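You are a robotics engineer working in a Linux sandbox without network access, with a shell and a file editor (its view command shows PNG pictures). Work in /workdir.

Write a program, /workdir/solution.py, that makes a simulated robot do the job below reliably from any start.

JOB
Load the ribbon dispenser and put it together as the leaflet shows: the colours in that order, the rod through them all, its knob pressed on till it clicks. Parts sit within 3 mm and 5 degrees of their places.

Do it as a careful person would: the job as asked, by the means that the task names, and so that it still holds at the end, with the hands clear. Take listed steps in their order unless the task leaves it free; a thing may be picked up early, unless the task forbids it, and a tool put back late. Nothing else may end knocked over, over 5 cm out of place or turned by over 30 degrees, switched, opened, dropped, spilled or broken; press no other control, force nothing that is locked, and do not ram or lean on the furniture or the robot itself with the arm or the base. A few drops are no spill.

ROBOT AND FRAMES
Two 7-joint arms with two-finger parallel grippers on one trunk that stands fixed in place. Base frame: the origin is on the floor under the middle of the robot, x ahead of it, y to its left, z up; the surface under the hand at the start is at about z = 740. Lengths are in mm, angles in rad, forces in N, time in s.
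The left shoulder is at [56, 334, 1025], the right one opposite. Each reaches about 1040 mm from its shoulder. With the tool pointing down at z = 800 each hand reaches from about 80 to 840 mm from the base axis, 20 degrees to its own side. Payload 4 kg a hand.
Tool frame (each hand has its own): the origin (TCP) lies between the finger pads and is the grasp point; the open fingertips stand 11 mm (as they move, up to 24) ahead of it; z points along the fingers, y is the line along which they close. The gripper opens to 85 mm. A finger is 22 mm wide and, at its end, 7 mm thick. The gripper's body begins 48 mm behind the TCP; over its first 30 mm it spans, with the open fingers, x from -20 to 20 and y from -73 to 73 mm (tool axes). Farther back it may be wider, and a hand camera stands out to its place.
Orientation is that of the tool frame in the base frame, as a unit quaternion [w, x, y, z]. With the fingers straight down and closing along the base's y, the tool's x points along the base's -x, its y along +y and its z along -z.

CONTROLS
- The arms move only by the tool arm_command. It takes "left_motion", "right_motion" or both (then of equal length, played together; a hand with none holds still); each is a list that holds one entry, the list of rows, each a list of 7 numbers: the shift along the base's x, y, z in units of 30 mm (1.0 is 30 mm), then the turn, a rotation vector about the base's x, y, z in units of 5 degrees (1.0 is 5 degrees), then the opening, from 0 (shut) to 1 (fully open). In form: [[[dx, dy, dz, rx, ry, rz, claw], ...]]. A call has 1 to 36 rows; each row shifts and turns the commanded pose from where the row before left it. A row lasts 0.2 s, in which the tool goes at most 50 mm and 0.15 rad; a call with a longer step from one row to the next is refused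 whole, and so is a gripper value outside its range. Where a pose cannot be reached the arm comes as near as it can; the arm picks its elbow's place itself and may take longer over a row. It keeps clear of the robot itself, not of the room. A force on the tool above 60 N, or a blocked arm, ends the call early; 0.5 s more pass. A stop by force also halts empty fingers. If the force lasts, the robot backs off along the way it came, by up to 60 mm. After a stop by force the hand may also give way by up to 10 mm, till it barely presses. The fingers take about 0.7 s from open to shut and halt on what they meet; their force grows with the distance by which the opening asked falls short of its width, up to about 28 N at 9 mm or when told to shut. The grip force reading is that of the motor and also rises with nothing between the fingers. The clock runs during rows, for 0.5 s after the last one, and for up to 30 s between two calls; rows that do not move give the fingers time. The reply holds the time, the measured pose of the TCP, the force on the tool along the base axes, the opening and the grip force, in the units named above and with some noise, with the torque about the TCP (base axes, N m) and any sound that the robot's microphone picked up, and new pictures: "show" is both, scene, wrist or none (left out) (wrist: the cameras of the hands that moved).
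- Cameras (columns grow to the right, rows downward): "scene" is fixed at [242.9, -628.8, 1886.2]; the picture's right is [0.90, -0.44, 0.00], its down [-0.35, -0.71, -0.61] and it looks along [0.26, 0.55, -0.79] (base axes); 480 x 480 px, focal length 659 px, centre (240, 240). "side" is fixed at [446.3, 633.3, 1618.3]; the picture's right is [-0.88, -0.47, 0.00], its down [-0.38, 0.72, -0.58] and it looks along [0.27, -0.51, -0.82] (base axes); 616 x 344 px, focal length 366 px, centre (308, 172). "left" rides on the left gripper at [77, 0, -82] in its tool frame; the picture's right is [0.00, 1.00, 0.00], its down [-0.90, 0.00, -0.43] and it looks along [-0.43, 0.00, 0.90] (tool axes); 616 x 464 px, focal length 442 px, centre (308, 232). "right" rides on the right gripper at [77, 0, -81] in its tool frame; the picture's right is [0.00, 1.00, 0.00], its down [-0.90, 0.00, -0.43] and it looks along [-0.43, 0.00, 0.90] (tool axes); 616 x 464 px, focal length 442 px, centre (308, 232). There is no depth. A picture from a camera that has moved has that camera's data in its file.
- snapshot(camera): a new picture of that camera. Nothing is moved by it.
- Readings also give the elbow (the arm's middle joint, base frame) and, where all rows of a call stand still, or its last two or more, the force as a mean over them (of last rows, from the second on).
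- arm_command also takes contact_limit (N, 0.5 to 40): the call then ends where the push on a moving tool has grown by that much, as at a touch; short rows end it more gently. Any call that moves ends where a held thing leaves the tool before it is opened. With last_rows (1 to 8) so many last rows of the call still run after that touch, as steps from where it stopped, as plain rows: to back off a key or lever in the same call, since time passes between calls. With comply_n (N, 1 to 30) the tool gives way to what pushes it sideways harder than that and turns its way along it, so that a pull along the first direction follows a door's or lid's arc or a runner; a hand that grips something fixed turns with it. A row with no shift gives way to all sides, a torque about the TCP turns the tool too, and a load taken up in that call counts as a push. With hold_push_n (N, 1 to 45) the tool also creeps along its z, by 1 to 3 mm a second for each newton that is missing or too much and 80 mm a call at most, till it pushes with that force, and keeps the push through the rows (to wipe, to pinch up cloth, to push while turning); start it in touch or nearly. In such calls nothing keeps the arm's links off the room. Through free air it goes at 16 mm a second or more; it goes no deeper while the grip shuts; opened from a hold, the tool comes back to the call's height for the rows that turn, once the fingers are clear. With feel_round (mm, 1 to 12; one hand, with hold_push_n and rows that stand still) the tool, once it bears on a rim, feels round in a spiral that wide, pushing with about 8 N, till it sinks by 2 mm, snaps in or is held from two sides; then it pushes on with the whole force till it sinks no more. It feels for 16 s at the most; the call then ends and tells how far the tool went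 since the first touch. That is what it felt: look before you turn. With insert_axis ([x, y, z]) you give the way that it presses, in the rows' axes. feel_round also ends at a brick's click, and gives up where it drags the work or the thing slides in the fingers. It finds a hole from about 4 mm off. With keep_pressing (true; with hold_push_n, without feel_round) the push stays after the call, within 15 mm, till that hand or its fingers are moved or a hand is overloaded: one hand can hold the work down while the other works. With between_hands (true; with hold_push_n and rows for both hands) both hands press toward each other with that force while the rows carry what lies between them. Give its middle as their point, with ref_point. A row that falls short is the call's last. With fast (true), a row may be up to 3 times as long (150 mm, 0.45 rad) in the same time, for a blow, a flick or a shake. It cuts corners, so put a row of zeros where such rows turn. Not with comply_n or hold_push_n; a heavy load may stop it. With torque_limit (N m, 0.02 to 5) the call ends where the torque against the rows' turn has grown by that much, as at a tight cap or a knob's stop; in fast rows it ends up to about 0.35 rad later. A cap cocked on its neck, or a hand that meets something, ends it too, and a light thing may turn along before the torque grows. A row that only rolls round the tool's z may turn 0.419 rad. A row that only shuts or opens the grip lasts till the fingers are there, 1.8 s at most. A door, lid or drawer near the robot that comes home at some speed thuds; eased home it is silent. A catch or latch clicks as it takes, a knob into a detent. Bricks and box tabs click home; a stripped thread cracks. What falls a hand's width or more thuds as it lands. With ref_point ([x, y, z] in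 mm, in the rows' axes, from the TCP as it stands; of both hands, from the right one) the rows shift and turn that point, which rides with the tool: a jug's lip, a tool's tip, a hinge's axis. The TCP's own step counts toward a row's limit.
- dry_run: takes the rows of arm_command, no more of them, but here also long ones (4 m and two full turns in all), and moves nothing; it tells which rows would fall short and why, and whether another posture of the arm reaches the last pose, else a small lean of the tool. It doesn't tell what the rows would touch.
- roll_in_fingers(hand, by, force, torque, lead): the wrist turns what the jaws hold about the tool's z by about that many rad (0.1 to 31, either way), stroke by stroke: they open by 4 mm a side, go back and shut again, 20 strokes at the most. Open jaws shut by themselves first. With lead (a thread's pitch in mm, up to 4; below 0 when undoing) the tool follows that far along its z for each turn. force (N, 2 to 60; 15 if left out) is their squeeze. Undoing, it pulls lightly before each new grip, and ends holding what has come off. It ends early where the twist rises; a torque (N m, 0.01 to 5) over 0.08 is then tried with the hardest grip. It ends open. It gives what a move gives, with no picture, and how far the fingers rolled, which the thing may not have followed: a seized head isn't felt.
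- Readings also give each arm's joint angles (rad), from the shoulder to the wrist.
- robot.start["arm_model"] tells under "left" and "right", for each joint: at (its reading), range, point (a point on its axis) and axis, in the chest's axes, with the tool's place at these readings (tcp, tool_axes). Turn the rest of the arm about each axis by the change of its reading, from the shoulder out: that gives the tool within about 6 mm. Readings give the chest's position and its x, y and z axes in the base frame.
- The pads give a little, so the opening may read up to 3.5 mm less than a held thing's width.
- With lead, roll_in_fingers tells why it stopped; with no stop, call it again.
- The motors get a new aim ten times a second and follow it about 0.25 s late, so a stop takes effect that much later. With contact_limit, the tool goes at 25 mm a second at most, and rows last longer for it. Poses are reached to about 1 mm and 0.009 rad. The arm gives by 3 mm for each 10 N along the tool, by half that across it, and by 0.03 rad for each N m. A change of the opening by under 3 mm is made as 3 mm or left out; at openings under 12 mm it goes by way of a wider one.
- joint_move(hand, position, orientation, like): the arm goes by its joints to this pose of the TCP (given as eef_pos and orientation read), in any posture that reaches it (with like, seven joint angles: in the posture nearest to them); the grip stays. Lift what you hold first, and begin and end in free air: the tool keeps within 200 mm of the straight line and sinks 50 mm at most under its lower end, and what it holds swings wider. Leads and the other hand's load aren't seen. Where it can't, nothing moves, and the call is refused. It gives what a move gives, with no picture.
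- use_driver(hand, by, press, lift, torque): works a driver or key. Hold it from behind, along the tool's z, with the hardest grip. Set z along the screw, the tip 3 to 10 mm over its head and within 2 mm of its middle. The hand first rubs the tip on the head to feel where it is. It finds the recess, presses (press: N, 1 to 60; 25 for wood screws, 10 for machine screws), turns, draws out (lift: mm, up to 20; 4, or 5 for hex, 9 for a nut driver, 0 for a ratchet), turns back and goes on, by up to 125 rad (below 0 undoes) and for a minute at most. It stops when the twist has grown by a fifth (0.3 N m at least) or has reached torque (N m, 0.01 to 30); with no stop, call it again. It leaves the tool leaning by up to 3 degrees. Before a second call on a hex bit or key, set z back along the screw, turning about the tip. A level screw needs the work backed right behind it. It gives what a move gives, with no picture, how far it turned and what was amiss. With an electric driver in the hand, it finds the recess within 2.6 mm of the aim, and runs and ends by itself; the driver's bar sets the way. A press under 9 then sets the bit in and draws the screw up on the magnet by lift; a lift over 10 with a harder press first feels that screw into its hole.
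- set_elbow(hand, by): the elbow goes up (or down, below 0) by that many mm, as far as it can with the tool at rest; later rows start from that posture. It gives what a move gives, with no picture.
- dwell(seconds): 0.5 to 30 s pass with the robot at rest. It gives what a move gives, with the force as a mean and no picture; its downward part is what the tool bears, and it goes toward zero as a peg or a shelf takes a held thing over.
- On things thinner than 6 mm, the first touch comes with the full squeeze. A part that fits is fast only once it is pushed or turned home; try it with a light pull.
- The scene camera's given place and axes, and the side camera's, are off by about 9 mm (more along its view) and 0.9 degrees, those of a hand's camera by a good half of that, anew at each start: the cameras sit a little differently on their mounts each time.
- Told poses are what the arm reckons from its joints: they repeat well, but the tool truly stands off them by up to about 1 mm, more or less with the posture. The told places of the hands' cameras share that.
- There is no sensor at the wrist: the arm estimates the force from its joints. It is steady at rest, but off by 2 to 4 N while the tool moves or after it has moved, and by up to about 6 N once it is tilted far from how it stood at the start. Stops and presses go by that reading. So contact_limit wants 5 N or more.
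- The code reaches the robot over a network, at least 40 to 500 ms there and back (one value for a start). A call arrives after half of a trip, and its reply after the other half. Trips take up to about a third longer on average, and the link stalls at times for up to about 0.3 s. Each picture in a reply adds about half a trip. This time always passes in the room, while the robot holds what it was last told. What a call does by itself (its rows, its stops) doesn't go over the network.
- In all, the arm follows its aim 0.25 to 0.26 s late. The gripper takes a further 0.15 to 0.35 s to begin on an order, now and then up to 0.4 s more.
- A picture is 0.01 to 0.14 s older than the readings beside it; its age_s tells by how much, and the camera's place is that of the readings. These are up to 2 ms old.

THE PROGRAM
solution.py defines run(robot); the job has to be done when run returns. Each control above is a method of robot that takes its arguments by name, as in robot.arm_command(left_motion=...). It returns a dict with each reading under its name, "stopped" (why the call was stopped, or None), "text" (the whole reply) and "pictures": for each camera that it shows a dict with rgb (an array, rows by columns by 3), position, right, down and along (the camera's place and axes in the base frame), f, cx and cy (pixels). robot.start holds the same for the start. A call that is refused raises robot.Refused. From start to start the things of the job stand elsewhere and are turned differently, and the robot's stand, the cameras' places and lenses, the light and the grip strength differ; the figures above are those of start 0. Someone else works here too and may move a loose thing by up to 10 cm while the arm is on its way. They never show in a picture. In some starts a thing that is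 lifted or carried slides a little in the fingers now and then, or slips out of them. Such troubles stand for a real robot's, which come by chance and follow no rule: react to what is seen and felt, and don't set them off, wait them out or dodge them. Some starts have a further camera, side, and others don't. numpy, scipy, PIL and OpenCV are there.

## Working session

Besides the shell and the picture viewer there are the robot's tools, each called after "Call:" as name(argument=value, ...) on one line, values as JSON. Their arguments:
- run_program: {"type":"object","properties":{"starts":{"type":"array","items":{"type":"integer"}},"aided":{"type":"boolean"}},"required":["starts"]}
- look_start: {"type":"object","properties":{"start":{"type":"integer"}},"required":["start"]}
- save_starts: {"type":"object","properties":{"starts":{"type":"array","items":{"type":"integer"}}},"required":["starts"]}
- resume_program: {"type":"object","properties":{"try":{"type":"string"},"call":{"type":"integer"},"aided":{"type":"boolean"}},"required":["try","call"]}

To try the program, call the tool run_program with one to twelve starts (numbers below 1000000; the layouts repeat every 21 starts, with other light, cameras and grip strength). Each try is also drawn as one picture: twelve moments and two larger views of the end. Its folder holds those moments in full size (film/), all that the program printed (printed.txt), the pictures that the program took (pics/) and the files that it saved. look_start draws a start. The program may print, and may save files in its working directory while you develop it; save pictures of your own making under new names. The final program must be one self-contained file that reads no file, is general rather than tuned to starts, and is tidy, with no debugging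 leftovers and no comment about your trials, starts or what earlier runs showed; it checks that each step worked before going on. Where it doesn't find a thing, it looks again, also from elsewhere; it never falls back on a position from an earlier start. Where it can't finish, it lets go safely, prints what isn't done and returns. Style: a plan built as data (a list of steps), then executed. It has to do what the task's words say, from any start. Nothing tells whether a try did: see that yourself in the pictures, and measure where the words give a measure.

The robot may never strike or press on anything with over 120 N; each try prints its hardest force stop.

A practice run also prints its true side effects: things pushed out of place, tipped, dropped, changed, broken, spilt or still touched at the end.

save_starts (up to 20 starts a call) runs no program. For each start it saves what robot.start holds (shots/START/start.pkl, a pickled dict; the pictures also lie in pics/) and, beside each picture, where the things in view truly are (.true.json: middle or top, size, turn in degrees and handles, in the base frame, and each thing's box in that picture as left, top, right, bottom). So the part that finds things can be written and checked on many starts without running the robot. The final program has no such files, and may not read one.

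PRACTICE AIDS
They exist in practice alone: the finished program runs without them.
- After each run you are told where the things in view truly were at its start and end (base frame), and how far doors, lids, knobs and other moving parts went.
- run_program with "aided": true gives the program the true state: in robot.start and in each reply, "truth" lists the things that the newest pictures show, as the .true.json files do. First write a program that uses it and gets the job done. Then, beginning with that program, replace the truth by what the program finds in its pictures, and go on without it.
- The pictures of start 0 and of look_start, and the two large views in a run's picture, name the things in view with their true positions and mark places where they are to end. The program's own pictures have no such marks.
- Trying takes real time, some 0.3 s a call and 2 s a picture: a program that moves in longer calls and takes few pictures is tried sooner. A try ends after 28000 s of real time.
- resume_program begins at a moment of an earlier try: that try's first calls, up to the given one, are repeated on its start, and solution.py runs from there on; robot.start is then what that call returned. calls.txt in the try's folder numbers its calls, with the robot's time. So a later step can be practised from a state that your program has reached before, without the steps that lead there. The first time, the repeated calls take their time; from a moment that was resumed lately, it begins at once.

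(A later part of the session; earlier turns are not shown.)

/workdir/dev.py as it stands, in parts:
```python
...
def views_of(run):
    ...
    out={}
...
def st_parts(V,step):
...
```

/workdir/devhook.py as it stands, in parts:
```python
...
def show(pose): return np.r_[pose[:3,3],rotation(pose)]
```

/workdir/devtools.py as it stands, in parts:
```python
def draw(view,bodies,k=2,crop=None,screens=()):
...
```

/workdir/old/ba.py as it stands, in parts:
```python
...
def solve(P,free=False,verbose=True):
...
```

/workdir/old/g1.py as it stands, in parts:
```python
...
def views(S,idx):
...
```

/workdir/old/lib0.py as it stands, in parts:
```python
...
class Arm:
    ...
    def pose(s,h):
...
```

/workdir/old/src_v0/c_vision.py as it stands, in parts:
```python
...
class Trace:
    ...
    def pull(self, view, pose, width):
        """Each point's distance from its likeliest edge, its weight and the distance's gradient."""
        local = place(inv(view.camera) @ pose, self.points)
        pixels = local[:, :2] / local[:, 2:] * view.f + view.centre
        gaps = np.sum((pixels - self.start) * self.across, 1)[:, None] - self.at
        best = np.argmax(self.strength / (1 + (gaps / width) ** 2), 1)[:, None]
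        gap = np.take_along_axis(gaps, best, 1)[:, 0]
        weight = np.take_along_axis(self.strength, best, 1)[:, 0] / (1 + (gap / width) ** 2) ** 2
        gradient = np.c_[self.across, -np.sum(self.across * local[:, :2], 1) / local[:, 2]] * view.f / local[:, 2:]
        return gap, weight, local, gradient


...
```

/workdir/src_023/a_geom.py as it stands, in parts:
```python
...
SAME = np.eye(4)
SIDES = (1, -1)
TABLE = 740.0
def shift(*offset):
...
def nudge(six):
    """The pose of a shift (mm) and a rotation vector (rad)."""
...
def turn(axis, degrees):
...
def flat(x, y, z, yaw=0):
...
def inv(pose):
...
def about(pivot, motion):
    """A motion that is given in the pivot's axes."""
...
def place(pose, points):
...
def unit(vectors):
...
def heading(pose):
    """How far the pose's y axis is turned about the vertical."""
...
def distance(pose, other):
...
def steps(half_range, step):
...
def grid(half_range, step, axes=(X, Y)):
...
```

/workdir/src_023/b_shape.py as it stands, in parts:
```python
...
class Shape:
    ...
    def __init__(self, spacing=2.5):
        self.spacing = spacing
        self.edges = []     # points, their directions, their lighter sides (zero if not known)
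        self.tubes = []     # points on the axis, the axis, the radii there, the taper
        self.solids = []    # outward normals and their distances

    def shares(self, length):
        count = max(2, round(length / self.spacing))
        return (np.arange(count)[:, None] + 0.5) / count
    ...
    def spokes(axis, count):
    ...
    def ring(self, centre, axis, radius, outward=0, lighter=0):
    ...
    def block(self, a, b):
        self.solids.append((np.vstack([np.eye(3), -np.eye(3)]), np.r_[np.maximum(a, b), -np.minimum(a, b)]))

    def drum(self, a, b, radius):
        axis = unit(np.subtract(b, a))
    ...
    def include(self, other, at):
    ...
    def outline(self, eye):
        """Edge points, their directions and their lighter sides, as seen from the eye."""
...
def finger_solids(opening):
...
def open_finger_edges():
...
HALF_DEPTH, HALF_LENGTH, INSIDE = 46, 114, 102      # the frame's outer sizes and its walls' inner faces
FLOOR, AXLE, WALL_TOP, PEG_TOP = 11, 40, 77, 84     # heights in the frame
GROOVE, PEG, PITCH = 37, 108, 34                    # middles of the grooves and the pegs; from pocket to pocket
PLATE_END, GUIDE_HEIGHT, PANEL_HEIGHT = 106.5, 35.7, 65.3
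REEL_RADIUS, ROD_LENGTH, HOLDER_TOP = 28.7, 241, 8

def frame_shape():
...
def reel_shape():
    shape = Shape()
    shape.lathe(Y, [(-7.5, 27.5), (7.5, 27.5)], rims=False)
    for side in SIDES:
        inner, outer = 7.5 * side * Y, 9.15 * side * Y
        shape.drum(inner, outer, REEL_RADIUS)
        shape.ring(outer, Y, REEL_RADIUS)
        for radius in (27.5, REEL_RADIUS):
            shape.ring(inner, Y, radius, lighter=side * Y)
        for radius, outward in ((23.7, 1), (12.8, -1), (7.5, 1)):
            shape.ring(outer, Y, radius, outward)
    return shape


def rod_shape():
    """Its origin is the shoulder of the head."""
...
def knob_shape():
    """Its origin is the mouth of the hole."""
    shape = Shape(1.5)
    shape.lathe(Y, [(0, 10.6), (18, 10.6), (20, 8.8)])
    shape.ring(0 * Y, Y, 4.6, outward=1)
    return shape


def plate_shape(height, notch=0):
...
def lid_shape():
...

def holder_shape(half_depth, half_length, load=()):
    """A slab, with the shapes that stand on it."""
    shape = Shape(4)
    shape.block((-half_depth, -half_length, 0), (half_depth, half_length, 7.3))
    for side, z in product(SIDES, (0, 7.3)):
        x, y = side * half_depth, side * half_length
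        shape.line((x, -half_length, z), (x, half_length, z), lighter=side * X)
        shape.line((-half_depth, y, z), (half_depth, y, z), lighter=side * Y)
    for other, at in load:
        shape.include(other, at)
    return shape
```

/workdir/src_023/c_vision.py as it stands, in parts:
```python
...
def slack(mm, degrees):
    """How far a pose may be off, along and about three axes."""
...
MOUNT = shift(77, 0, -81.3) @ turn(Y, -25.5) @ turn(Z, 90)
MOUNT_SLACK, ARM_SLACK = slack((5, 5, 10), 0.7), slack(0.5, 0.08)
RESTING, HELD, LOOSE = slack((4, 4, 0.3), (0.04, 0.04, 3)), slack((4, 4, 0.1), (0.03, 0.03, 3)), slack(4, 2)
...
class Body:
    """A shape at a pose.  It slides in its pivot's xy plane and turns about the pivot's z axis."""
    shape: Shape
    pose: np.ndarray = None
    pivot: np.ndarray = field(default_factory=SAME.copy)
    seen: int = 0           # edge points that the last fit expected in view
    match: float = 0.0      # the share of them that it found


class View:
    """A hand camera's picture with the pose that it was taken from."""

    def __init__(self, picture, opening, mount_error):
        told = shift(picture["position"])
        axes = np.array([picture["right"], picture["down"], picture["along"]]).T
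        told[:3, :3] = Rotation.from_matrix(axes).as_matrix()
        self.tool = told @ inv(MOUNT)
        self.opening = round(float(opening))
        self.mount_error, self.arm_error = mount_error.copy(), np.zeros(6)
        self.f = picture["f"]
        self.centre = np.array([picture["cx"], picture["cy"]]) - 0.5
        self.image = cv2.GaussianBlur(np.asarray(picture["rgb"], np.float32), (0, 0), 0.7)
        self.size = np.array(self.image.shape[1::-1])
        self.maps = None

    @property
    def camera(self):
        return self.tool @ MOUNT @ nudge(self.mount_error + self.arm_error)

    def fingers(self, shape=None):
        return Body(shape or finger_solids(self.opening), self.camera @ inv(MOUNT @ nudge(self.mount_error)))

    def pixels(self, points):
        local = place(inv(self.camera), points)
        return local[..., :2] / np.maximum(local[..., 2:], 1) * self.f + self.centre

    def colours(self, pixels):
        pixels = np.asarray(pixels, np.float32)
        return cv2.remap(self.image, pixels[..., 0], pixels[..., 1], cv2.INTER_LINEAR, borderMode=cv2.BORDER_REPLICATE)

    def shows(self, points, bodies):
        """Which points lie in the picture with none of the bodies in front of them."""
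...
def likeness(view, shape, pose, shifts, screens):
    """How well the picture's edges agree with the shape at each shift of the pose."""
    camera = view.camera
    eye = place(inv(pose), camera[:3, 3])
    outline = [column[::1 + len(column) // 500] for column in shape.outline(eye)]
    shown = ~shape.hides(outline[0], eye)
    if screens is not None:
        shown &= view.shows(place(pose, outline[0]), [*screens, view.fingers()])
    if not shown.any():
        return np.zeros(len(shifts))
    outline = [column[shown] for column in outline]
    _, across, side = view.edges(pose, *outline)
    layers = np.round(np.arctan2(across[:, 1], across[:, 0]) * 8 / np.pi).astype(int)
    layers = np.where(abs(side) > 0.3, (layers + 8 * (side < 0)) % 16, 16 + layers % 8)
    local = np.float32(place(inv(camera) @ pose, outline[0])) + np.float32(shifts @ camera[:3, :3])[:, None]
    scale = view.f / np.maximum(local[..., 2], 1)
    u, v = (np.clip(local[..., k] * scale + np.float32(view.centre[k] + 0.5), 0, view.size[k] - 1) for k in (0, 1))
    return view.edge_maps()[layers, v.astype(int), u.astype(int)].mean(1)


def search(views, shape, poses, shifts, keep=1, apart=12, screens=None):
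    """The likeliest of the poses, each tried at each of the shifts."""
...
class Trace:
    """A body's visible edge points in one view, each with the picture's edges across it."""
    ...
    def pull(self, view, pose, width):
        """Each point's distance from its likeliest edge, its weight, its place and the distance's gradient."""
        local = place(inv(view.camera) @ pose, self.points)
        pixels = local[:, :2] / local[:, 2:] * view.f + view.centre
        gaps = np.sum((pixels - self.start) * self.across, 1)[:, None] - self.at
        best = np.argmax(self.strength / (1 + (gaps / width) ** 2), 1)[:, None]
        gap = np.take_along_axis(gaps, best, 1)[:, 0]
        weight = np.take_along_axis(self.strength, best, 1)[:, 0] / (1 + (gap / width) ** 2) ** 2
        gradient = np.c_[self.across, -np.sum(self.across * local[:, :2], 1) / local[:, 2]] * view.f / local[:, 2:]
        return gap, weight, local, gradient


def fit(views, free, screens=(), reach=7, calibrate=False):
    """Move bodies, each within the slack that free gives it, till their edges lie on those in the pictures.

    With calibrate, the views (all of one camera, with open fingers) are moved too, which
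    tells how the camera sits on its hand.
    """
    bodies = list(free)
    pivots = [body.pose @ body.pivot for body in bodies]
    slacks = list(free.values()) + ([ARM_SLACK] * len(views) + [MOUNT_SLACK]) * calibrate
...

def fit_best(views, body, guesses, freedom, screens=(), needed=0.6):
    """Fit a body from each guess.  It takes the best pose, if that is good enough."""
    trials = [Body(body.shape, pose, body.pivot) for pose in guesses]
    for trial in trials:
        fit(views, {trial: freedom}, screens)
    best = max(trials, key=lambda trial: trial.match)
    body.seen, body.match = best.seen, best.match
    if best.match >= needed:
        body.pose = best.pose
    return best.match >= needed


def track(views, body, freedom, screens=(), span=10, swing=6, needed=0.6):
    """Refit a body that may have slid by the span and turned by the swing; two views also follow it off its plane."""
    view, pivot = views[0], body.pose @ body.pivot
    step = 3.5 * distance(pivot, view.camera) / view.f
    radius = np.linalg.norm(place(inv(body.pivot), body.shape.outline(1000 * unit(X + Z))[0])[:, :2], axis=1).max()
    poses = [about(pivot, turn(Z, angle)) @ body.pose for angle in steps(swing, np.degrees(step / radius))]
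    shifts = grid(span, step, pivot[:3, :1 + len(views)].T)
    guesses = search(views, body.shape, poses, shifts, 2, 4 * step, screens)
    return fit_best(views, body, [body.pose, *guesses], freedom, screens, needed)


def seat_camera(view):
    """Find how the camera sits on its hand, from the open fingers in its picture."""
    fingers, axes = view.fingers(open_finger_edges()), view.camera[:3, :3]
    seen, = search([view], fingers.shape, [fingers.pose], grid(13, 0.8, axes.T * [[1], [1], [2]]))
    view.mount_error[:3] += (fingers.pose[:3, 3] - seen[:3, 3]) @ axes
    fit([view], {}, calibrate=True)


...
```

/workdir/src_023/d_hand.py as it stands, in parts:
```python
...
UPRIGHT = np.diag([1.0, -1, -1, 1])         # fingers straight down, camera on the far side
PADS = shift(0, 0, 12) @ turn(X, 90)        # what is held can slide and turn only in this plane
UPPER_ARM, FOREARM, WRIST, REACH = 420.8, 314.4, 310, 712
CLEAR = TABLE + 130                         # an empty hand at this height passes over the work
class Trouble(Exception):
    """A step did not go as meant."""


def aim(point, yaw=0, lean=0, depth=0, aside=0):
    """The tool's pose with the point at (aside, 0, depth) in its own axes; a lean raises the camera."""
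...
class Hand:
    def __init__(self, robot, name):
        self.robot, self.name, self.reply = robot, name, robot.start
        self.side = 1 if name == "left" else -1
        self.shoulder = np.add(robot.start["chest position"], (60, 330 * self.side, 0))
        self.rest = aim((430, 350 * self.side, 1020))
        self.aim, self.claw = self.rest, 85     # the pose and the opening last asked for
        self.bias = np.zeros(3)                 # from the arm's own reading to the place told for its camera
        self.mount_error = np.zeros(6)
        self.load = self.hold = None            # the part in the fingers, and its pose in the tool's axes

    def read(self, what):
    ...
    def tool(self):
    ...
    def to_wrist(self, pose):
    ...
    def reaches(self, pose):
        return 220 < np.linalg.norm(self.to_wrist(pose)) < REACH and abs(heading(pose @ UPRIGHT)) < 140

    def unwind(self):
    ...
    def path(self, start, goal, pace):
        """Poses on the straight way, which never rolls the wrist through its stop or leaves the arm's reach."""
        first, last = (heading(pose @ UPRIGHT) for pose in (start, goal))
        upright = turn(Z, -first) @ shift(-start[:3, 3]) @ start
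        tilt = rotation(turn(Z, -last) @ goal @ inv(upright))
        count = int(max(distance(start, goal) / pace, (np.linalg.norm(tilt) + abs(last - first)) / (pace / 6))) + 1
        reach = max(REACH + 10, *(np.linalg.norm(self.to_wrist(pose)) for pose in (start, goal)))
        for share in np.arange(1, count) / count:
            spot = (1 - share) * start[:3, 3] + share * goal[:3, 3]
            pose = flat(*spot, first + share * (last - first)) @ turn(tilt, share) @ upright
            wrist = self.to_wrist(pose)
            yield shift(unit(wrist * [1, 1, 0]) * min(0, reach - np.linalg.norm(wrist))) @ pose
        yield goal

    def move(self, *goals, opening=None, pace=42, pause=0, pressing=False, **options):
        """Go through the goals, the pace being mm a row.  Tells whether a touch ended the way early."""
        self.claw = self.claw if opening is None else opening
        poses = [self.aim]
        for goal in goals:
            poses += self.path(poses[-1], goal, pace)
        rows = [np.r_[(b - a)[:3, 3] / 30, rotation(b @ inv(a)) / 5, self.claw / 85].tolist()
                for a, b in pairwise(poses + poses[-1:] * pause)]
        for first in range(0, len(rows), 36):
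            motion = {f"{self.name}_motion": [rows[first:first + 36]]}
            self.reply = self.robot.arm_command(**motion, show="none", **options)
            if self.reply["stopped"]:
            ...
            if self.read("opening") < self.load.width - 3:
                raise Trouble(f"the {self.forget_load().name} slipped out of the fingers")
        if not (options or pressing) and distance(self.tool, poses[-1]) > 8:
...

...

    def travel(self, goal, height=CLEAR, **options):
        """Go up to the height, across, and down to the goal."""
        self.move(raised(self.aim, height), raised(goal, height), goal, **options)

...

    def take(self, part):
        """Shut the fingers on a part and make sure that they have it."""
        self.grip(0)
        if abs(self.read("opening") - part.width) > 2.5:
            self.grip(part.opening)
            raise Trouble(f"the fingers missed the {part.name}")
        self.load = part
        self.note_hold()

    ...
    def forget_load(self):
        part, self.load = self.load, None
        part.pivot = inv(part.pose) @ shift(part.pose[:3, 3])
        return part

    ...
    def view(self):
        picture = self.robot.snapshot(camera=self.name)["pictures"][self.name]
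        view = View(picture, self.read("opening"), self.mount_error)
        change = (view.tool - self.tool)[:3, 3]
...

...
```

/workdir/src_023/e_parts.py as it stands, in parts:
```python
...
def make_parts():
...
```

```bash
cd /workdir && python montage.py v/a.png 3 0.8 runs/024_start*/leaflet.jpg; for s in 4 5 6; do ./L 024_start$s "pass the knob" 150; done; ./L 024_start6 "press the knob" 150
```

```text
== pass the knob to the left hand (call 148, t290)
 c149 t294 l n11 d[-14.5 352.8 55.4] r[-0. 24.9 -0.] @ [429.9, 350.3, 1020.8] F [0.3, 0.4, -1.1] o 85.3 
 c150 t302 r n33 d[156.5 -50. -15.9] r[0.4 -21.9 182.] @ [655.8, -184.1, 849.1] F [-1.1, -0.6, -0.4] o 35.6 
 fit p32 knob FAIL m0.48 n115 [658.01 -195.35 760.27 -0.01 -0. 1.95] moved [-0. 0. 0. -0. -0. 0.]
!! TROUBLE the knob is not where it was
== pass the knob to the left hand (call 146, t284)
 c147 t287 l n11 d[-14. 353.7 53.6] r[0. 25. 0.] @ [429.4, 349.0, 1021.0] F [1.1, 0.8, 0.0] o 85.2 
 c148 t294 r n33 d[158.7 -147.2 -16.8] r[0.3 -21.9 181.4] @ [658.1, -284.9, 846.2] F [0.2, 0.3, -0.5] o 35.6 
 fit p31 knob OK m0.87 n115 [659.45 -296.55 757.84 0.02 -0. 2.31] moved [0.74 -0.27 0.01 0. 0. 0.91]
 c150 t295 r n1 d[0.1 -0.9 -34.8] r[0. -0. 0.9] @ [657.9, -286.3, 811.2] F [-1.5, -0.2, -0.1] o 35.2 
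 c151 t297 r n5 d[0. 0. -35.] @ [657.9, -285.6, 775.8] F [0.3, -0.3, 0.9] o 35.2 {'cl': 8} 
 c152 t298 r n1 d[0. 0. 0.] @ [657.9, -285.7, 776.1] F [0.0, -0.4, 0.4] o 21.6 
 c153 t301 r n7 d[-0.8 0.7 92.3] r[0.1 0. 0.1] @ [657.1, -285.6, 868.7] F [-0.8, -0.3, -0.6] o 21.6 
 c154 t304 r n16 d[-265. 283.5 -86.7] r[-0. 0. -2.] @ [391.7, -1.9, 781.9] F [-0.7, -0.1, -0.5] o 21.6 
 fit p32 knob FAIL m0.43 n99 [393.21 -12.33 763.99 0.11 -0.08 0.52] moved [0. 0. -0. -0. -0. 0.]
!! TROUBLE the knob is not in the fingers as it should be
== pass the knob to the left hand (call 143, t316)
 c144 t320 l n12 d[-15.4 399.1 54.9] r[0. 25. 0.] @ [430.7, 350.8, 1020.0] F [-0.6, 1.5, 0.0] o 85.1 
 c145 t328 r n33 d[109. -170.1 -17.1] r[-0.2 -22.6 178.5] @ [610.2, -354.0, 845.9] F [0.7, -0.3, 0.2] o 35.3 
 fit p31 knob OK m0.88 n116 [608.17 -363.92 757.95 0.04 0. -0.76] moved [-1.66 0.1 -0.01 0. 0. 0.58]
 c147 t330 r n1 d[-2. 0.6 -34.9] r[0. -0. 0.6] @ [608.7, -353.0, 811.4] F [1.4, 0.2, 0.2] o 35.3 
 c148 t332 r n5 d[-0. 0. -35.] @ [608.2, -353.2, 776.0] F [0.7, -0.9, 1.8] o 35.3 {'cl': 8} 
 c149 t334 r n1 d[0. 0. 0.] @ [608.3, -353.1, 776.5] F [0.9, -1.1, 2.9] o 22.0 
 c150 t336 r n7 d[-0.4 0.6 92.5] r[0.2 -0.1 -0.1] @ [607.7, -352.8, 868.5] F [0.9, 0.3, -0.3] o 22.0 
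 c151 t340 r n16 d[-213.9 306.1 -87.3] r[-0. -0. 0.9] @ [392.8, -47.2, 780.3] F [1.0, -0.4, 0.5] o 22.0 
 fit p32 knob OK m0.85 n102 [392.79 -57.59 763.59 0.67 0.17 0.21] moved [-0.2 0.53 1.22 0.46 0. 0.]
 c153 t343 r n4 d[0.8 -0.2 -15.3] r[-0.5 -0. -0.] @ [393.1, -46.6, 768.2] F [1.0, -1.7, 0.7] o 22.0 {'cl': 7} ["stopped in row 4 (right hand): the for
 c154 t345 r n5 d[0. 0. 0.] @ [393.9, -47.2, 768.4] F [1.3, -0.3, 0.1] o 25.5 
 c155 t347 r n1 d[0. 0. 0.] @ [393.9, -47.2, 768.4] F [1.3, -0.3, 0.1] o 35.7 
 c156 t348 r n2 d[0. 0. 70.] @ [393.3, -47.9, 838.6] F [1.7, 0.0, 0.5] o 35.7 
 fit p33 knob OK m0.88 n116 [391.63 -58.01 750.91 -0. 0. 0.11] moved [-2.27 -0.19 -0.09 -0. 0. -0.02]
== press the knob on (call 157, t348)
 c158 t353 r n15 d[37. -302.8 182.3] r[0.2 -0.2 -90.] @ [430.0, -350.4, 1020.5] F [0.8, -1.0, -0.7] o 35.7 
 c159 t358 l n18 d[-38.4 -385.1 -183.] r[-10.2 10.2 90.1] @ [392.2, -36.1, 836.3] F [-0.2, 1.3, 0.6] o 36.5 
 fit p34 knob OK m0.89 n121 [391.15 -57.95 751.05 0. -0. 0.29] moved [-0.48 0.06 0.13 0. -0. 0.18]
 c161 t360 l n1 d[-0.6 0.6 -34.6] r[0. -0. 0.2] @ [391.3, -35.4, 801.4] F [-1.4, 3.2, 0.7] o 36.5 
 c162 t362 l n5 d[0. 0. -34.7] @ [391.0, -35.1, 767.5] F [-0.8, 2.4, 0.6] o 36.5 {'cl': 8} 
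 c163 t364 l n1 d[0. 0. 0.] @ [391.0, -35.1, 767.8] F [-0.6, 2.3, 0.7] o 0.0 
 c164 t365 l n1 d[0. 0. 0.] @ [391.0, -35.1, 767.8] F [-0.7, 2.4, 0.9] o 36.1 
!! TROUBLE the fingers missed the knob
```

View /workdir/v/a.png

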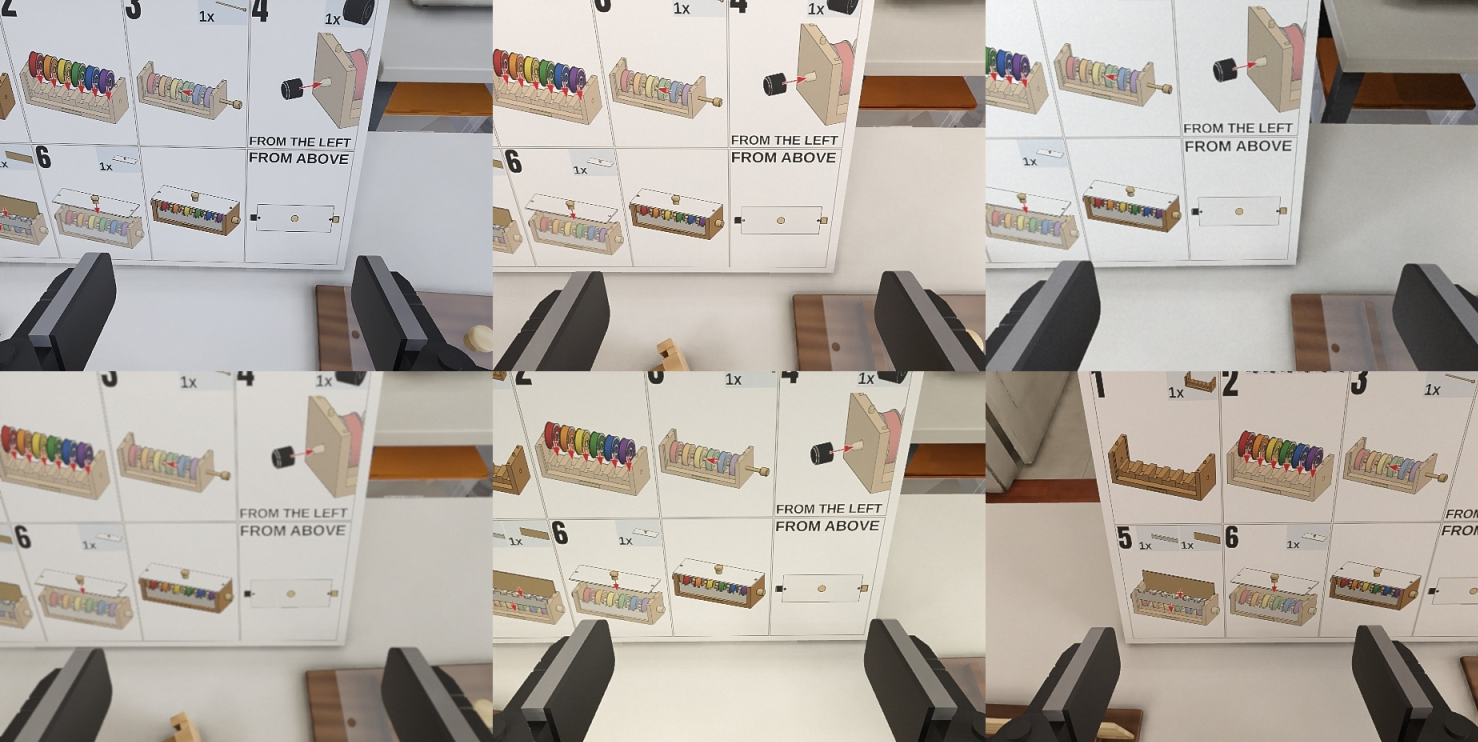

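```bash
cd /workdir && python - <<'EOF'
import cv2,numpy as np
ims=[cv2.imread(f)[150:464,130:490] for f in ('runs/024_start4/f032.jpg','runs/024_start5/f032.jpg','runs/024_start6/f034.jpg')]
cv2.imwrite('v/a.png',np.hstack([cv2.resize(i,None,fx=1.4,fy=1.4,interpolation=cv2.INTER_CUBIC) for i in ims]))
EOF
grep -h "fit p" runs/024_start4/log.txt | head -5 | cut -c1-150;  tail -12 runs/024_start6/calls.txt | cut -c1-200
```

```text
  fit p3 board OK m0.62 n1220 [ 762.9  -181.47  741.27   -0.01   -0.      1.95] moved [0. 0. 0. 0. 0. 0.]
  fit p4 rack OK m0.80 n2547 [725.61 469.11 739.7   -0.03  -0.06  -5.11] moved [0. 0. 0. 0. 0. 0.]
  fit p5 frame OK m0.79 n1119 [749.69 153.74 739.82  -0.01  -0.01  23.51] moved [0. 0. 0. 0. 0. 0.]
  fit p7 frame OK m0.86 n718 [749.12 153.98 739.24  -0.01  -0.02  23.57] moved [-0.43  0.44 -0.58 -0.   -0.    0.06]
  fit p8 frame OK m0.89 n992 [500.25   1.33 740.03   0.01  -0.03  -0.19] moved [ 0.18  0.7   0.03  0.01 -0.03 -0.09]
153 342.9 s arm_command
154 345.2 s arm_command
155 346.7 s arm_command
156 347.9 s arm_command
157 348.3 s snapshot
158 352.6 s arm_command
159 358.0 s arm_command
160 358.3 s snapshot
161 359.8 s arm_command
162 362.1 s arm_command
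163 363.7 s arm_command
164 365.4 s arm_command
```

View /workdir/v/a.png

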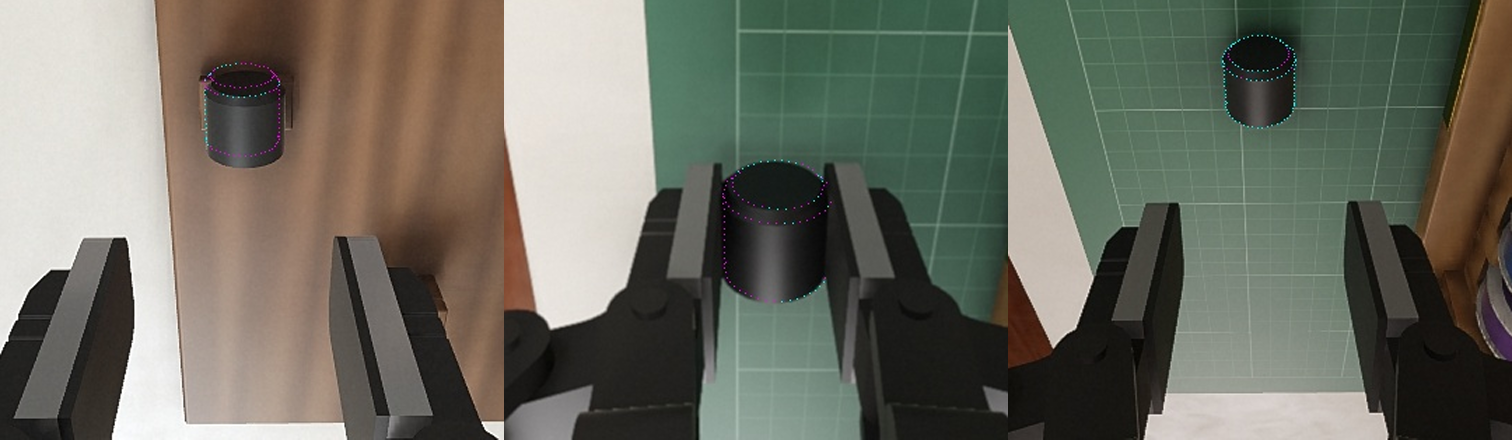

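```bash
cd /workdir && cat > t1.py <<'EOF'
exec(open('dev.py').read())
V=views_of('024_start4'); v=V[32]; P=st_parts(V,'pass the knob'); k=P['knob']
p0=k.pose.copy()
for dz in (0,-1.27,-2.5):
    k.pose=shift(0,0,dz)@p0
    pivot=k.pose; step=3.5*distance(pivot,v.camera)/v.f
    gs=search([v],k.shape,[k.pose],grid(10,step),4,4*step,[])
    for g in [k.pose]+gs:
        b=Body(k.shape,g); fit([v],{b:RESTING}); print(dz,show(inv(p0)@g)[:3],'->',show(inv(p0)@b.pose),round(b.match,2),likeness(v,k.shape,g,np.zeros((1,3)),[]))
V=views_of('024_start5'); v=V[32]; k=make_parts()['knob']; k.pose=v.drawn['knob']; print('hold',show(inv(v.tool)@k.pose))
hold=inv(v.tool)@k.pose; k.pivot=inv(hold)@PADS
for dy in (0,0.5,1,-0.5,-1):
    b=Body(k.shape,v.tool@shift(0,dy,0)@hold,k.pivot); fit([v],{b:HELD},[Body(finger_solids(22),v.tool)]); print(dy,show(inv(v.tool)@b.pose),b.match)
EOF
python t1.py
```

```text
0 [-0.  0.  0.] -> [ 0.43 -2.69  0.07  0.   -0.    0.54] 0.48 [0.16]
0 [ 1.34 -2.93 -0.  ] -> [ 0.43 -2.71  0.06  0.   -0.    0.48] 0.48 [0.41]
0 [0.15 4.32 0.  ] -> [0.43 4.77 0.02 0.   0.   1.71] 0.28 [0.05]
0 [-0.29 -8.64 -0.  ] -> [  0.6  -10.38   0.01   0.     0.     0.83] 0.17 [-0.]
0 [ 7.05 -4.56 -0.  ] -> [ 6.51 -3.63 -0.02 -0.    0.    2.06] 0.38 [-0.01]
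-1.27 [-0.    0.   -1.27] -> [ 0.29 -0.41 -1.26 -0.    0.   -0.11] 0.3 [0.13]
-1.27 [ 1.35 -2.95 -1.27] -> [ 0.33 -3.25 -1.22  0.   -0.    0.63] 0.47 [0.38]
-1.27 [ 0.1   2.9  -1.27] -> [ 0.31  2.65 -1.26  0.    0.    1.03] 0.24 [0.05]
-1.27 [ 1.15 -8.74 -1.27] -> [  1.59 -10.2   -1.27   0.    -0.     0.96] 0.18 [0.03]
-1.27 [ 7.09 -4.59 -1.27] -> [ 6.56 -4.11 -1.28 -0.   -0.    1.96] 0.39 [0.01]
-2.5 [-0.   0.  -2.5] -> [ 0.19 -0.96 -2.49 -0.    0.   -0.41] 0.31 [0.1]
-2.5 [ 1.31 -4.42 -2.5 ] -> [ 0.24 -3.79 -2.47  0.   -0.    0.71] 0.45 [0.39]
-2.5 [ 0.1   2.91 -2.5 ] -> [ 0.2   2.24 -2.49  0.    0.    0.42] 0.25 [0.05]
-2.5 [ 7.09 -6.08 -2.5 ] -> [ 6.62 -4.92 -2.5  -0.    0.    1.8 ] 0.35 [-0.01]
-2.5 [-4.47 -2.76 -2.5 ] -> [-1.89 -3.86 -2.47  0.    0.   -3.86] 0.37 [-0.03]
hold [-10.98   0.65  18.14 127.   127.56   0.3 ]
0 [ -11.38    0.51   18.45 -126.72 -127.28    0.33] 0.41414141414141414
0.5 [ -11.2     1.14   18.28 -126.58 -127.14    0.63] 0.2916666666666667
1 [ -11.9     1.64   19.45 -126.41 -126.97    1.01] 0.24731182795698925
-0.5 [ -10.69    0.03   17.4  -126.86 -127.42    0.02] 0.8706896551724138
-1 [ -10.39   -0.18   16.96 -126.88 -127.44   -0.02] 0.8431372549019608
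```

```bash
cd /workdir && cat > t1.py <<'EOF'
exec(open('dev.py').read())
V=views_of('024_start4'); v=V[32]; P=st_parts(V,'pass the knob'); k=P['knob']
p0=k.pose.copy()
for dz in (-1.3,3,6,10):
    b=Body(k.shape,shift(0.4,-2.7+0.45*dz,dz)@p0); fit([v],{b:RESTING}); print(dz,show(inv(p0)@b.pose),round(b.match,2))
b=Body(k.shape,shift(0.4,-2.7,0)@p0); fit([v],{b:RESTING})
print(v.mount_error[:3],np.degrees(v.mount_error[3:]),v.f)
f=V[1].fingers(open_finger_edges()); V[1].mount_error=v.mount_error; f=V[1].fingers(open_finger_edges())
a=draw(v,[b],5,(240,170,370,290)); c=cv2.resize(v.image[170:290,240:370,::-1].clip(0,90)*2.8,None,fx=5,fy=5,interpolation=cv2.INTER_CUBIC).astype('uint8')
cv2.imwrite('v/a.png',np.hstack([a,c]))
EOF
python t1.py
```

```text
-1.3 [ 0.33 -3.26 -1.26  0.   -0.    0.65] 0.47
3 [ 0.71 -1.37  3.18  0.    0.    0.34] 0.62
6 [ 0.91 -0.07  6.27 -0.   -0.    0.6 ] 0.91
10 [ 0.91  1.69  9.76  0.   -0.    0.42] 0.95
[ 2.9  -1.29  9.73] [-0.11  0.3   0.34] 441.9
```

View /workdir/v/a.png

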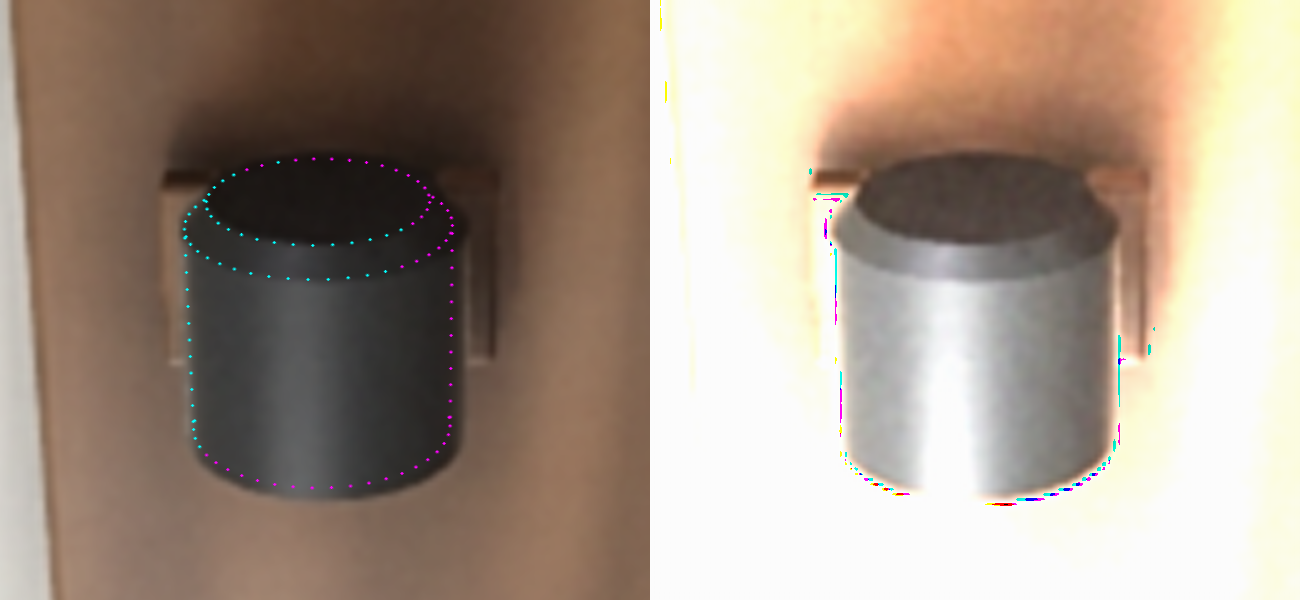

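```bash
cd /workdir && cat > t1.py <<'EOF'
exec(open('dev.py').read())
ims=[]
def fm(v):
    f=v.fingers(open_finger_edges()); t=Trace(v,f,[],3); gap,w,_,_=t.pull(v,f.pose,0.8); return round(np.mean((abs(gap)<1.2)&(w>0)),2)
for s in (0,2,3,4,5,6):
    V=views_of(f'024_start{s}')
    for n in (1,2):
        v=V[n]; print(s,n,v.mount_error[:3],np.degrees(v.mount_error[3:]),fm(v))
        if s==4:
            f=v.fingers(open_finger_edges()); im=cv2.resize(v.image[...,::-1].astype('uint8'),None,fx=2,fy=2,interpolation=cv2.INTER_CUBIC); t=Trace(v,f,[],3); gap,w,_,_=t.pull(v,f.pose,0.8)
            for p,g,ww in zip(t.start,gap,w): cv2.circle(im,tuple(((p+.5)*2).astype(int).tolist()),1,(255,255,0) if abs(g)<1.2 and ww>0 else (255,0,255),-1)
            ims.append(im[560:])
cv2.imwrite('v/a.png',np.vstack(ims))
EOF
python t1.py
```

```text
0 1 [-7.23  0.97  4.33] [-0.27 -0.18 -0.27] 0.93
0 2 [ 3.64 -1.99 -8.13] [ 0.16  0.18 -0.7 ] 0.99
2 1 [ 7.47  4.21 -4.18] [0.16 0.2  0.34] 0.99
2 2 [-1.87 -4.83  6.43] [-0.17  0.4   0.  ] 0.98
3 1 [0.75 1.6  1.62] [ 0.15 -0.42 -0.03] 0.9
3 2 [-4.28  0.92 16.19] [ 0.13  0.06 -0.07] 0.83
4 1 [ 2.9  -1.29  9.73] [-0.11  0.3   0.34] 0.68
4 2 [ 0.66 -5.77  8.04] [ 0.   -0.21  0.4 ] 0.93
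5 1 [-3.97  4.91 -0.88] [-0.16 -0.04  0.08] 0.92
5 2 [ 0.33  1.19 -0.73] [ 0.07 -0.12  0.18] 1.0
6 1 [6.86 1.26 1.09] [-0.21  0.4   0.38] 0.99
6 2 [-0.53 -3.41 -9.8 ] [-0.2  -0.25  0.52] 0.99
```

View /workdir/v/a.png

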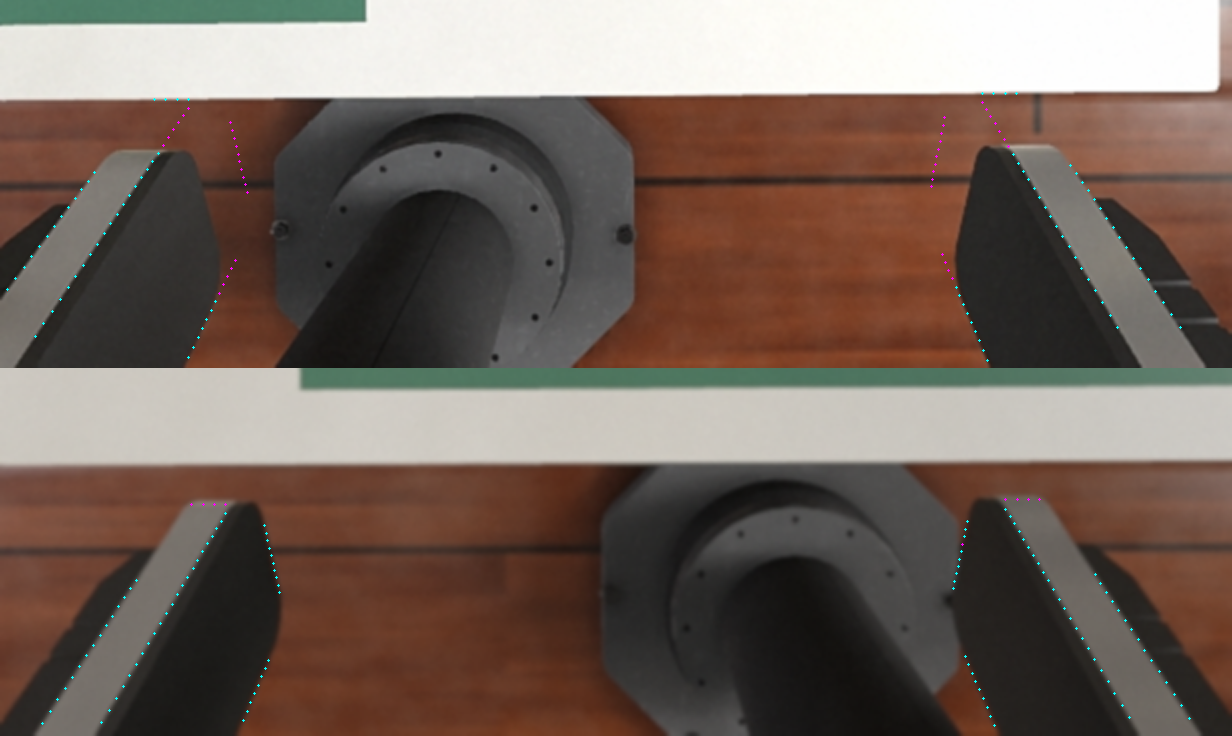

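```bash
cd /workdir && cp -r src src_024 && python - <<'EOF'
import re
def sub(path,pairs):
    s=open(path).read()
    for a,b in pairs:
        assert s.count(a)==1,(path,a,s.count(a))
        s=s.replace(a,b)
    open(path,'w').write(s)
sub('src/b_shape.py',[
("        self.solids = []    # outward normals and their distances\n","        self.solids = []    # outward normals and their distances\n        self.corners = []   # of the solids that are blocks\n        self.paint = []     # points that show its colour\n"),
("-np.minimum(a, b)]))\n","-np.minimum(a, b)]))\n        self.corners += product(*zip(a, b))\n"),
("""            shape.ring(outer, Y, radius, outward)
    return shape""","""            shape.ring(outer, Y, radius, outward)
    for radius, y in ((18, -9.3), (27.6, -4), (27.6, 0), (27.6, 4), (18, 9.3)):
        shape.paint += list(radius * shape.spokes(Y, 40) + y * Y)
    return shape"""),
("""    shape.ring(0 * Y, Y, 4.6, outward=1)
""","""    shape.ring(0 * Y, Y, 4.6, outward=1)
    for radius, y in ((6, -0.1), (10.7, 6), (10.7, 13), (5, 20.1)):
        shape.paint += list(radius * shape.spokes(Y, 24) + y * Y)
"""),
("def holder_shape(half_depth, half_length, load=()):\n    \"\"\"A slab, with the shapes that stand on it.\"\"\"\n","def slab_shape(half_depth, half_length):\n"),
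("""    for other, at in load:
        shape.include(other, at)
""",""),
])
s=open('src/c_vision.py').read()
a=s.index("def fit(views"); b=s.index("def fit_best")
s=s[:a]+'''def fit(views, body, freedom, screens=()):
    """Move a body, within the slack that freedom gives it, till its edges lie on those in the pictures."""
    pivot, back = body.pose @ body.pivot, inv(body.pivot)
    state, stiffness = np.zeros(6), 1 / freedom ** 2
    for reach, width in ((7, 4.2), (7, 2.5), (4, 1.4), (3, 0.8)):
        traces = [Trace(view, body, [body, *screens, *view.fingers], reach) for view in views]
        for _ in range(5):
            normal, pull, seen, found = np.diag(stiffness), stiffness * state, 0, 0
            for view, trace in zip(views, traces):
                if len(trace.points):
                    gap, weight, gradient = trace.pull(view, body.pose, width)
                    own = gradient @ (inv(view.camera) @ body.pose @ body.pivot)[:3, :3]
                    rows = np.c_[own, np.cross(place(back, trace.points), own)]
                    weighted = rows.T * weight / width ** 2
                    normal, pull = normal + weighted @ rows, pull + weighted @ gap
                    seen, found = seen + len(gap), found + np.sum((abs(gap) < 1.2) & (weight > 0))
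            state -= np.linalg.solve(normal, pull)
            body.pose = pivot @ nudge(state) @ back
    body.seen, body.match = seen, found / max(seen, 30)


'''+s[b:]
a=s.index("def seat_camera")
s=s[:a]+'''def find_mount(views):
    """How a camera sits on its hand, going by the open fingers in the mean of its pictures; None if unsure."""
    view = views[0]
    view.image, view.fingers = np.mean([each.image for each in views], axis=0), []
    fingers = Body(open_finger_edges(), view.tool, MOUNT)
    shifts = grid(13, 0.8, view.camera[:3, :3].T * [[1], [1], [2]])
    if fit_best([view], fingers, search([view], fingers.shape, [view.tool], shifts, 4, 5), MOUNT_SLACK, needed=0.8):
        return inv(fingers.pose) @ view.camera
    return None


def colour_of(view, body, screens):
    """Hue, saturation and value of a body's paint, with the picture's light greys taken as white."""
    points = place(body.pose, body.shape.paint)
    points = points[view.shows(points, [body, *screens, *view.fingers])]
    if len(points) < 10:
        return np.full(3, np.nan)
    pixels = view.image[::4, ::4].reshape(-1, 3)
    darkest = pixels.min(1)
    white = pixels[darkest >= np.percentile(darkest, 92)].mean(0)
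    colour = np.median(view.colours(view.pixels(points)[None])[0], axis=0) / white
    return cv2.cvtColor(np.float32([[colour]]), cv2.COLOR_RGB2HSV)[0, 0]


def hue_gap(hue, other):
    return abs((hue - other + 180) % 360 - 180)


'''
open('src/c_vision.py','w').write(s)
sub('src/c_vision.py',[
("MOUNT_SLACK, ARM_SLACK = slack((5, 5, 10), 0.7), slack(0.5, 0.08)","MOUNT_SLACK = slack((5, 5, 10), 0.7)"),
("""    match: float = 0.0      # the share of them that it found
""","""    match: float = 0.0      # the share of them that it found

    def level_pivot(self):
        self.pivot = inv(self.pose) @ shift(self.pose[:3, 3])

    def turn_step(self, step):
        \"\"\"The turn about its pivot that moves its farthest edge by the step.\"\"\"
        points = place(inv(self.pivot), self.shape.outline(1000 * unit(X + Z))[0])
        return np.degrees(step / np.linalg.norm(points[:, :2], axis=1).max())
"""),
("opening, mount_error):","opening, mount):"),
("""        self.opening = round(float(opening))
        self.mount_error, self.arm_error = mount_error.copy(), np.zeros(6)
""","""        self.camera = self.tool @ mount
        self.fingers = [Body(finger_solids(round(float(opening))), self.tool)]
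"""),
("""    @property
    def camera(self):
        return self.tool @ MOUNT @ nudge(self.mount_error + self.arm_error)

    def fingers(self, shape=None):
        return Body(shape or finger_solids(self.opening), self.camera @ inv(MOUNT @ nudge(self.mount_error)))

""",""),
("[*screens, view.fingers()])\n    if not shown","[*screens, *view.fingers])\n    if not shown"),
("its weight, its place and the distance's gradient","its weight and the distance's gradient"),
("return gap, weight, local, gradient","return gap, weight, gradient"),
("fit(views, {trial: freedom}, screens)","fit(views, trial, freedom, screens)"),
("""    radius = np.linalg.norm(place(inv(body.pivot), body.shape.outline(1000 * unit(X + Z))[0])[:, :2], axis=1).max()
""",""),
("steps(swing, np.degrees(step / radius))","steps(swing, body.turn_step(step))"),
])
sub('src/d_hand.py',[
('''    """A step did not go as meant."""
''','''    """A step did not go as meant.  If it names a part, that part has to be looked for again."""

    def __init__(self, what, part=None):
        super().__init__(f"the {part.name} {what}" if part else what)
        self.part = part
'''),
("        self.mount_error = np.zeros(6)\n","        self.mount = MOUNT                      # the camera's pose in the tool's axes\n"),
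("""        return 220 < np.linalg.norm(self.to_wrist(pose)) < REACH and abs(heading(pose @ UPRIGHT)) < 140
""","""        wrist = self.to_wrist(pose)
        inward = -unit(wrist * [1, 1, 0]) @ pose[:3, 2]
        return 220 < np.linalg.norm(wrist) < REACH and abs(heading(pose @ UPRIGHT)) < 155 and inward < 0.6
"""),
("""Trouble(f"the {self.forget_load().name} slipped out of the fingers")""","""Trouble("slipped out of the fingers", self.forget_load())"""),
("""    def travel(self, goal, height=CLEAR, **options):
        \"\"\"Go up to the height, across, and down to the goal.\"\"\"
""","""    def travel(self, goal, **options):
        \"\"\"Go up, across, and down to the goal.\"\"\"
        height = CLEAR + 60 * bool(self.load)
"""),
("""    def take(self, part):
        \"\"\"Shut the fingers on a part and make sure that they have it.\"\"\"
""","""    def take(self, part, grip):
        \"\"\"Shut the fingers on a part, which squares it between the pads, and make sure that they have it.\"\"\"
"""),
("""            raise Trouble(f"the fingers missed the {part.name}")
        self.load = part
""","""            raise Trouble("is not between the fingers", part)
        off = inv(self.tool @ PADS) @ part.pose @ grip @ PADS
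        part.pose = self.tool @ about(PADS, flat(*off[:2, 3], 0, heading(off))) @ inv(grip)
        self.load = part
"""),
("        part.pivot = inv(part.pose) @ shift(part.pose[:3, 3])\n","        part.level_pivot()\n"),
("self.read(\"opening\"), self.mount_error)","self.read(\"opening\"), self.mount)"),
])
EOF
cat > src/e_parts.py <<'EOF'
# ---------------------------------------------------------------- the parts

HUES = {"red": 4, "orange": 33, "yellow": 50, "green": 112, "blue": 220, "purple": 280}  # the leaflet's order, from the left
STANDS = [shift(x, y, 37.3) for x in (-75.3, 17) for y in (-65, 0, 65)]                  # the reels' places on their rack
ROUND = [turn(Y, angle) for angle in range(0, 360, 4)]
TWO_WAYS = [SAME, turn(Z, 180)]


@dataclass(eq=False)
class Part(Body):
    name: str = ""
    holder: "Part" = None                           # what it stands on at first
    home: np.ndarray = None                         # its place there
    seat: np.ndarray = None                         # its place in the frame
    on: "Part" = None                               # the holder or the frame, while it is in one of those places
    rests: list = (SAME,)                           # the ways it can lie on a flat top
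    spins: list = (SAME,)                           # the turns that leave it as it is
    grips: list = ()                                # poses of the tool in its axes, the best first
    spare_grips: list = ()                          # good enough for laying it out the right way round
    width: float = 0                                # between the pads
    opening: float = 0                              # on the way to it
    hue: float = None
    black: bool = False

    @property
    def berth(self):
        """Its place on what it is on."""
        return self.home if self.on is self.holder else self.seat

    def has_colour(self, hue, saturation, value):
        if self.hue is None:
            return not self.black or (value < 0.4 and saturation < 0.45)
        return saturation > 0.3 and min(HUES.values(), key=lambda other: hue_gap(hue, other)) == self.hue


def make_reel(colour, pocket, rack):
    rests = [shift(0, 0, REEL_RADIUS * np.cos(tilt) + 9.2 * np.sin(tilt)) @ turn(X, np.degrees(tilt))
             for tilt in np.linspace(0, np.pi / 2, 7)]
    return Part(reel_shape(), name=f"{colour} reel", hue=HUES[colour], holder=rack, home=STANDS[pocket],
                seat=shift(0, PITCH * (2.5 - pocket), AXLE + 1), rests=rests, width=57.4, opening=70,
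                spins=[way @ spin for way in TWO_WAYS for spin in ROUND], grips=[aim((0, 0, 0), 90, 0, 8)],
                spare_grips=[aim((0, 0, 0), 90, 0, 8), aim((0, 6, 0), 90, -35, 12.7)])


def make_parts():
    """All the things of the job, the big ones posed where the search for them begins."""
    board = Part(slab_shape(130, 140), flat(680, -270, TABLE), name="board")
    rack = Part(slab_shape(125, 109.6), flat(670, 350, TABLE), name="rack", width=27, opening=42,
                grips=[STANDS[1] @ aim((0, 0, -27.3), 0, 0, 23.5)])
    frame = Part(frame_shape(), flat(680, 50, TABLE), name="frame", width=14.4, opening=25,
                 grips=[aim((0, 0, 15 + 8 * np.sin(np.radians(lean))), 0, lean, 24) for lean in range(4, 40, 4)])
    plate = dict(rests=[SAME, shift(0, 0, 2) @ turn(Y, 90)], spins=TWO_WAYS, width=4, opening=20)
    parts = [
        board, rack, frame, *[make_reel(colour, pocket, rack) for pocket, colour in enumerate(HUES)],
        Part(rod_shape(), name="rod", holder=board, home=shift(-54.5, -111, 24.5), seat=shift(0, -HALF_LENGTH, AXLE),
             rests=[shift(0, 0, 11) @ turn(X, -1.5)], spins=ROUND, width=21.6, opening=38,
             grips=[aim((0, -10, 0), -90, -35, 16, -4), aim((0, -10, 0), -90, -25, 20, -3)]),
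        Part(knob_shape(), name="knob", black=True, holder=board, home=shift(-105.3, -10.3, 19),
             seat=shift(0, HALF_LENGTH + 1, AXLE), spins=ROUND, width=21.6, opening=36,
             rests=[shift(0, 0, 11), turn(X, 90), shift(0, 0, 20) @ turn(X, -90)], grips=[aim((0, 10, 0), 90, -16, 19, -8)],
             spare_grips=[aim((0, 10 + out * side, 0), 90 * side, lean, depth)
                          for out, lean, depth in ((0, 0, 18), (4, -35, 20)) for side in SIDES]),
        Part(plate_shape(GUIDE_HEIGHT, 8), name="guide", holder=board, home=shift(-5, 0, 8.3), seat=shift(-GROOVE, 0, FLOOR),
             grips=[aim((0, y, GUIDE_HEIGHT - 14), -90, lean, 25) for y in (0, -PITCH, PITCH) for lean in (0, -10, -20)], **plate),
        Part(plate_shape(PANEL_HEIGHT), name="panel", holder=rack, home=shift(99.3, 0, 8), seat=shift(GROOVE, 0, FLOOR),
             grips=[aim((0, 0, PANEL_HEIGHT - 16), 90, 0, 25)], **plate),
        Part(lid_shape(), name="lid", holder=board, home=shift(77.7, 0, 20), seat=shift(0, 0, WALL_TOP), spins=TWO_WAYS,
             grips=[aim((0, 0, 22.5), 0, lean, 12) for lean in range(8, 44, 4)], width=21.6, opening=40),
    ]
    for part in parts:
        part.on = part.holder
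    return {part.name: part for part in parts}


EOF
sed -i 's/REEL_RADIUS, ROD_LENGTH, HOLDER_TOP = 28.7, 241, 8/REEL_RADIUS, ROD_LENGTH = 28.7, 241/' src/b_shape.py; grep -h -o "stopped in row[^\"']*\|[a-z ]*left the[^\"']*" runs/*/log.txt runs/*/printed.txt 2>/dev/null | sed -E 's/[0-9.]+/N/g' | sort | uniq -c | sort -rn | head -8
```

```text
     61 stopped in row N (left hand): the force on the tool changed by as much as was asked; the commanded pose now lies on the row
      5 stopped in row N (right hand): the force on the tool changed by as much as was asked; the commanded pose now lies on the row
      2 stopped in row N (left hand): the arm was blocked; the commanded pose is now the measured one
      1 stopped in row N (left hand): the held thing left the tool; the commanded pose is now the measured one [
      1 stopped in row N (left hand): the held thing left the tool; the commanded pose is now the measured one
```

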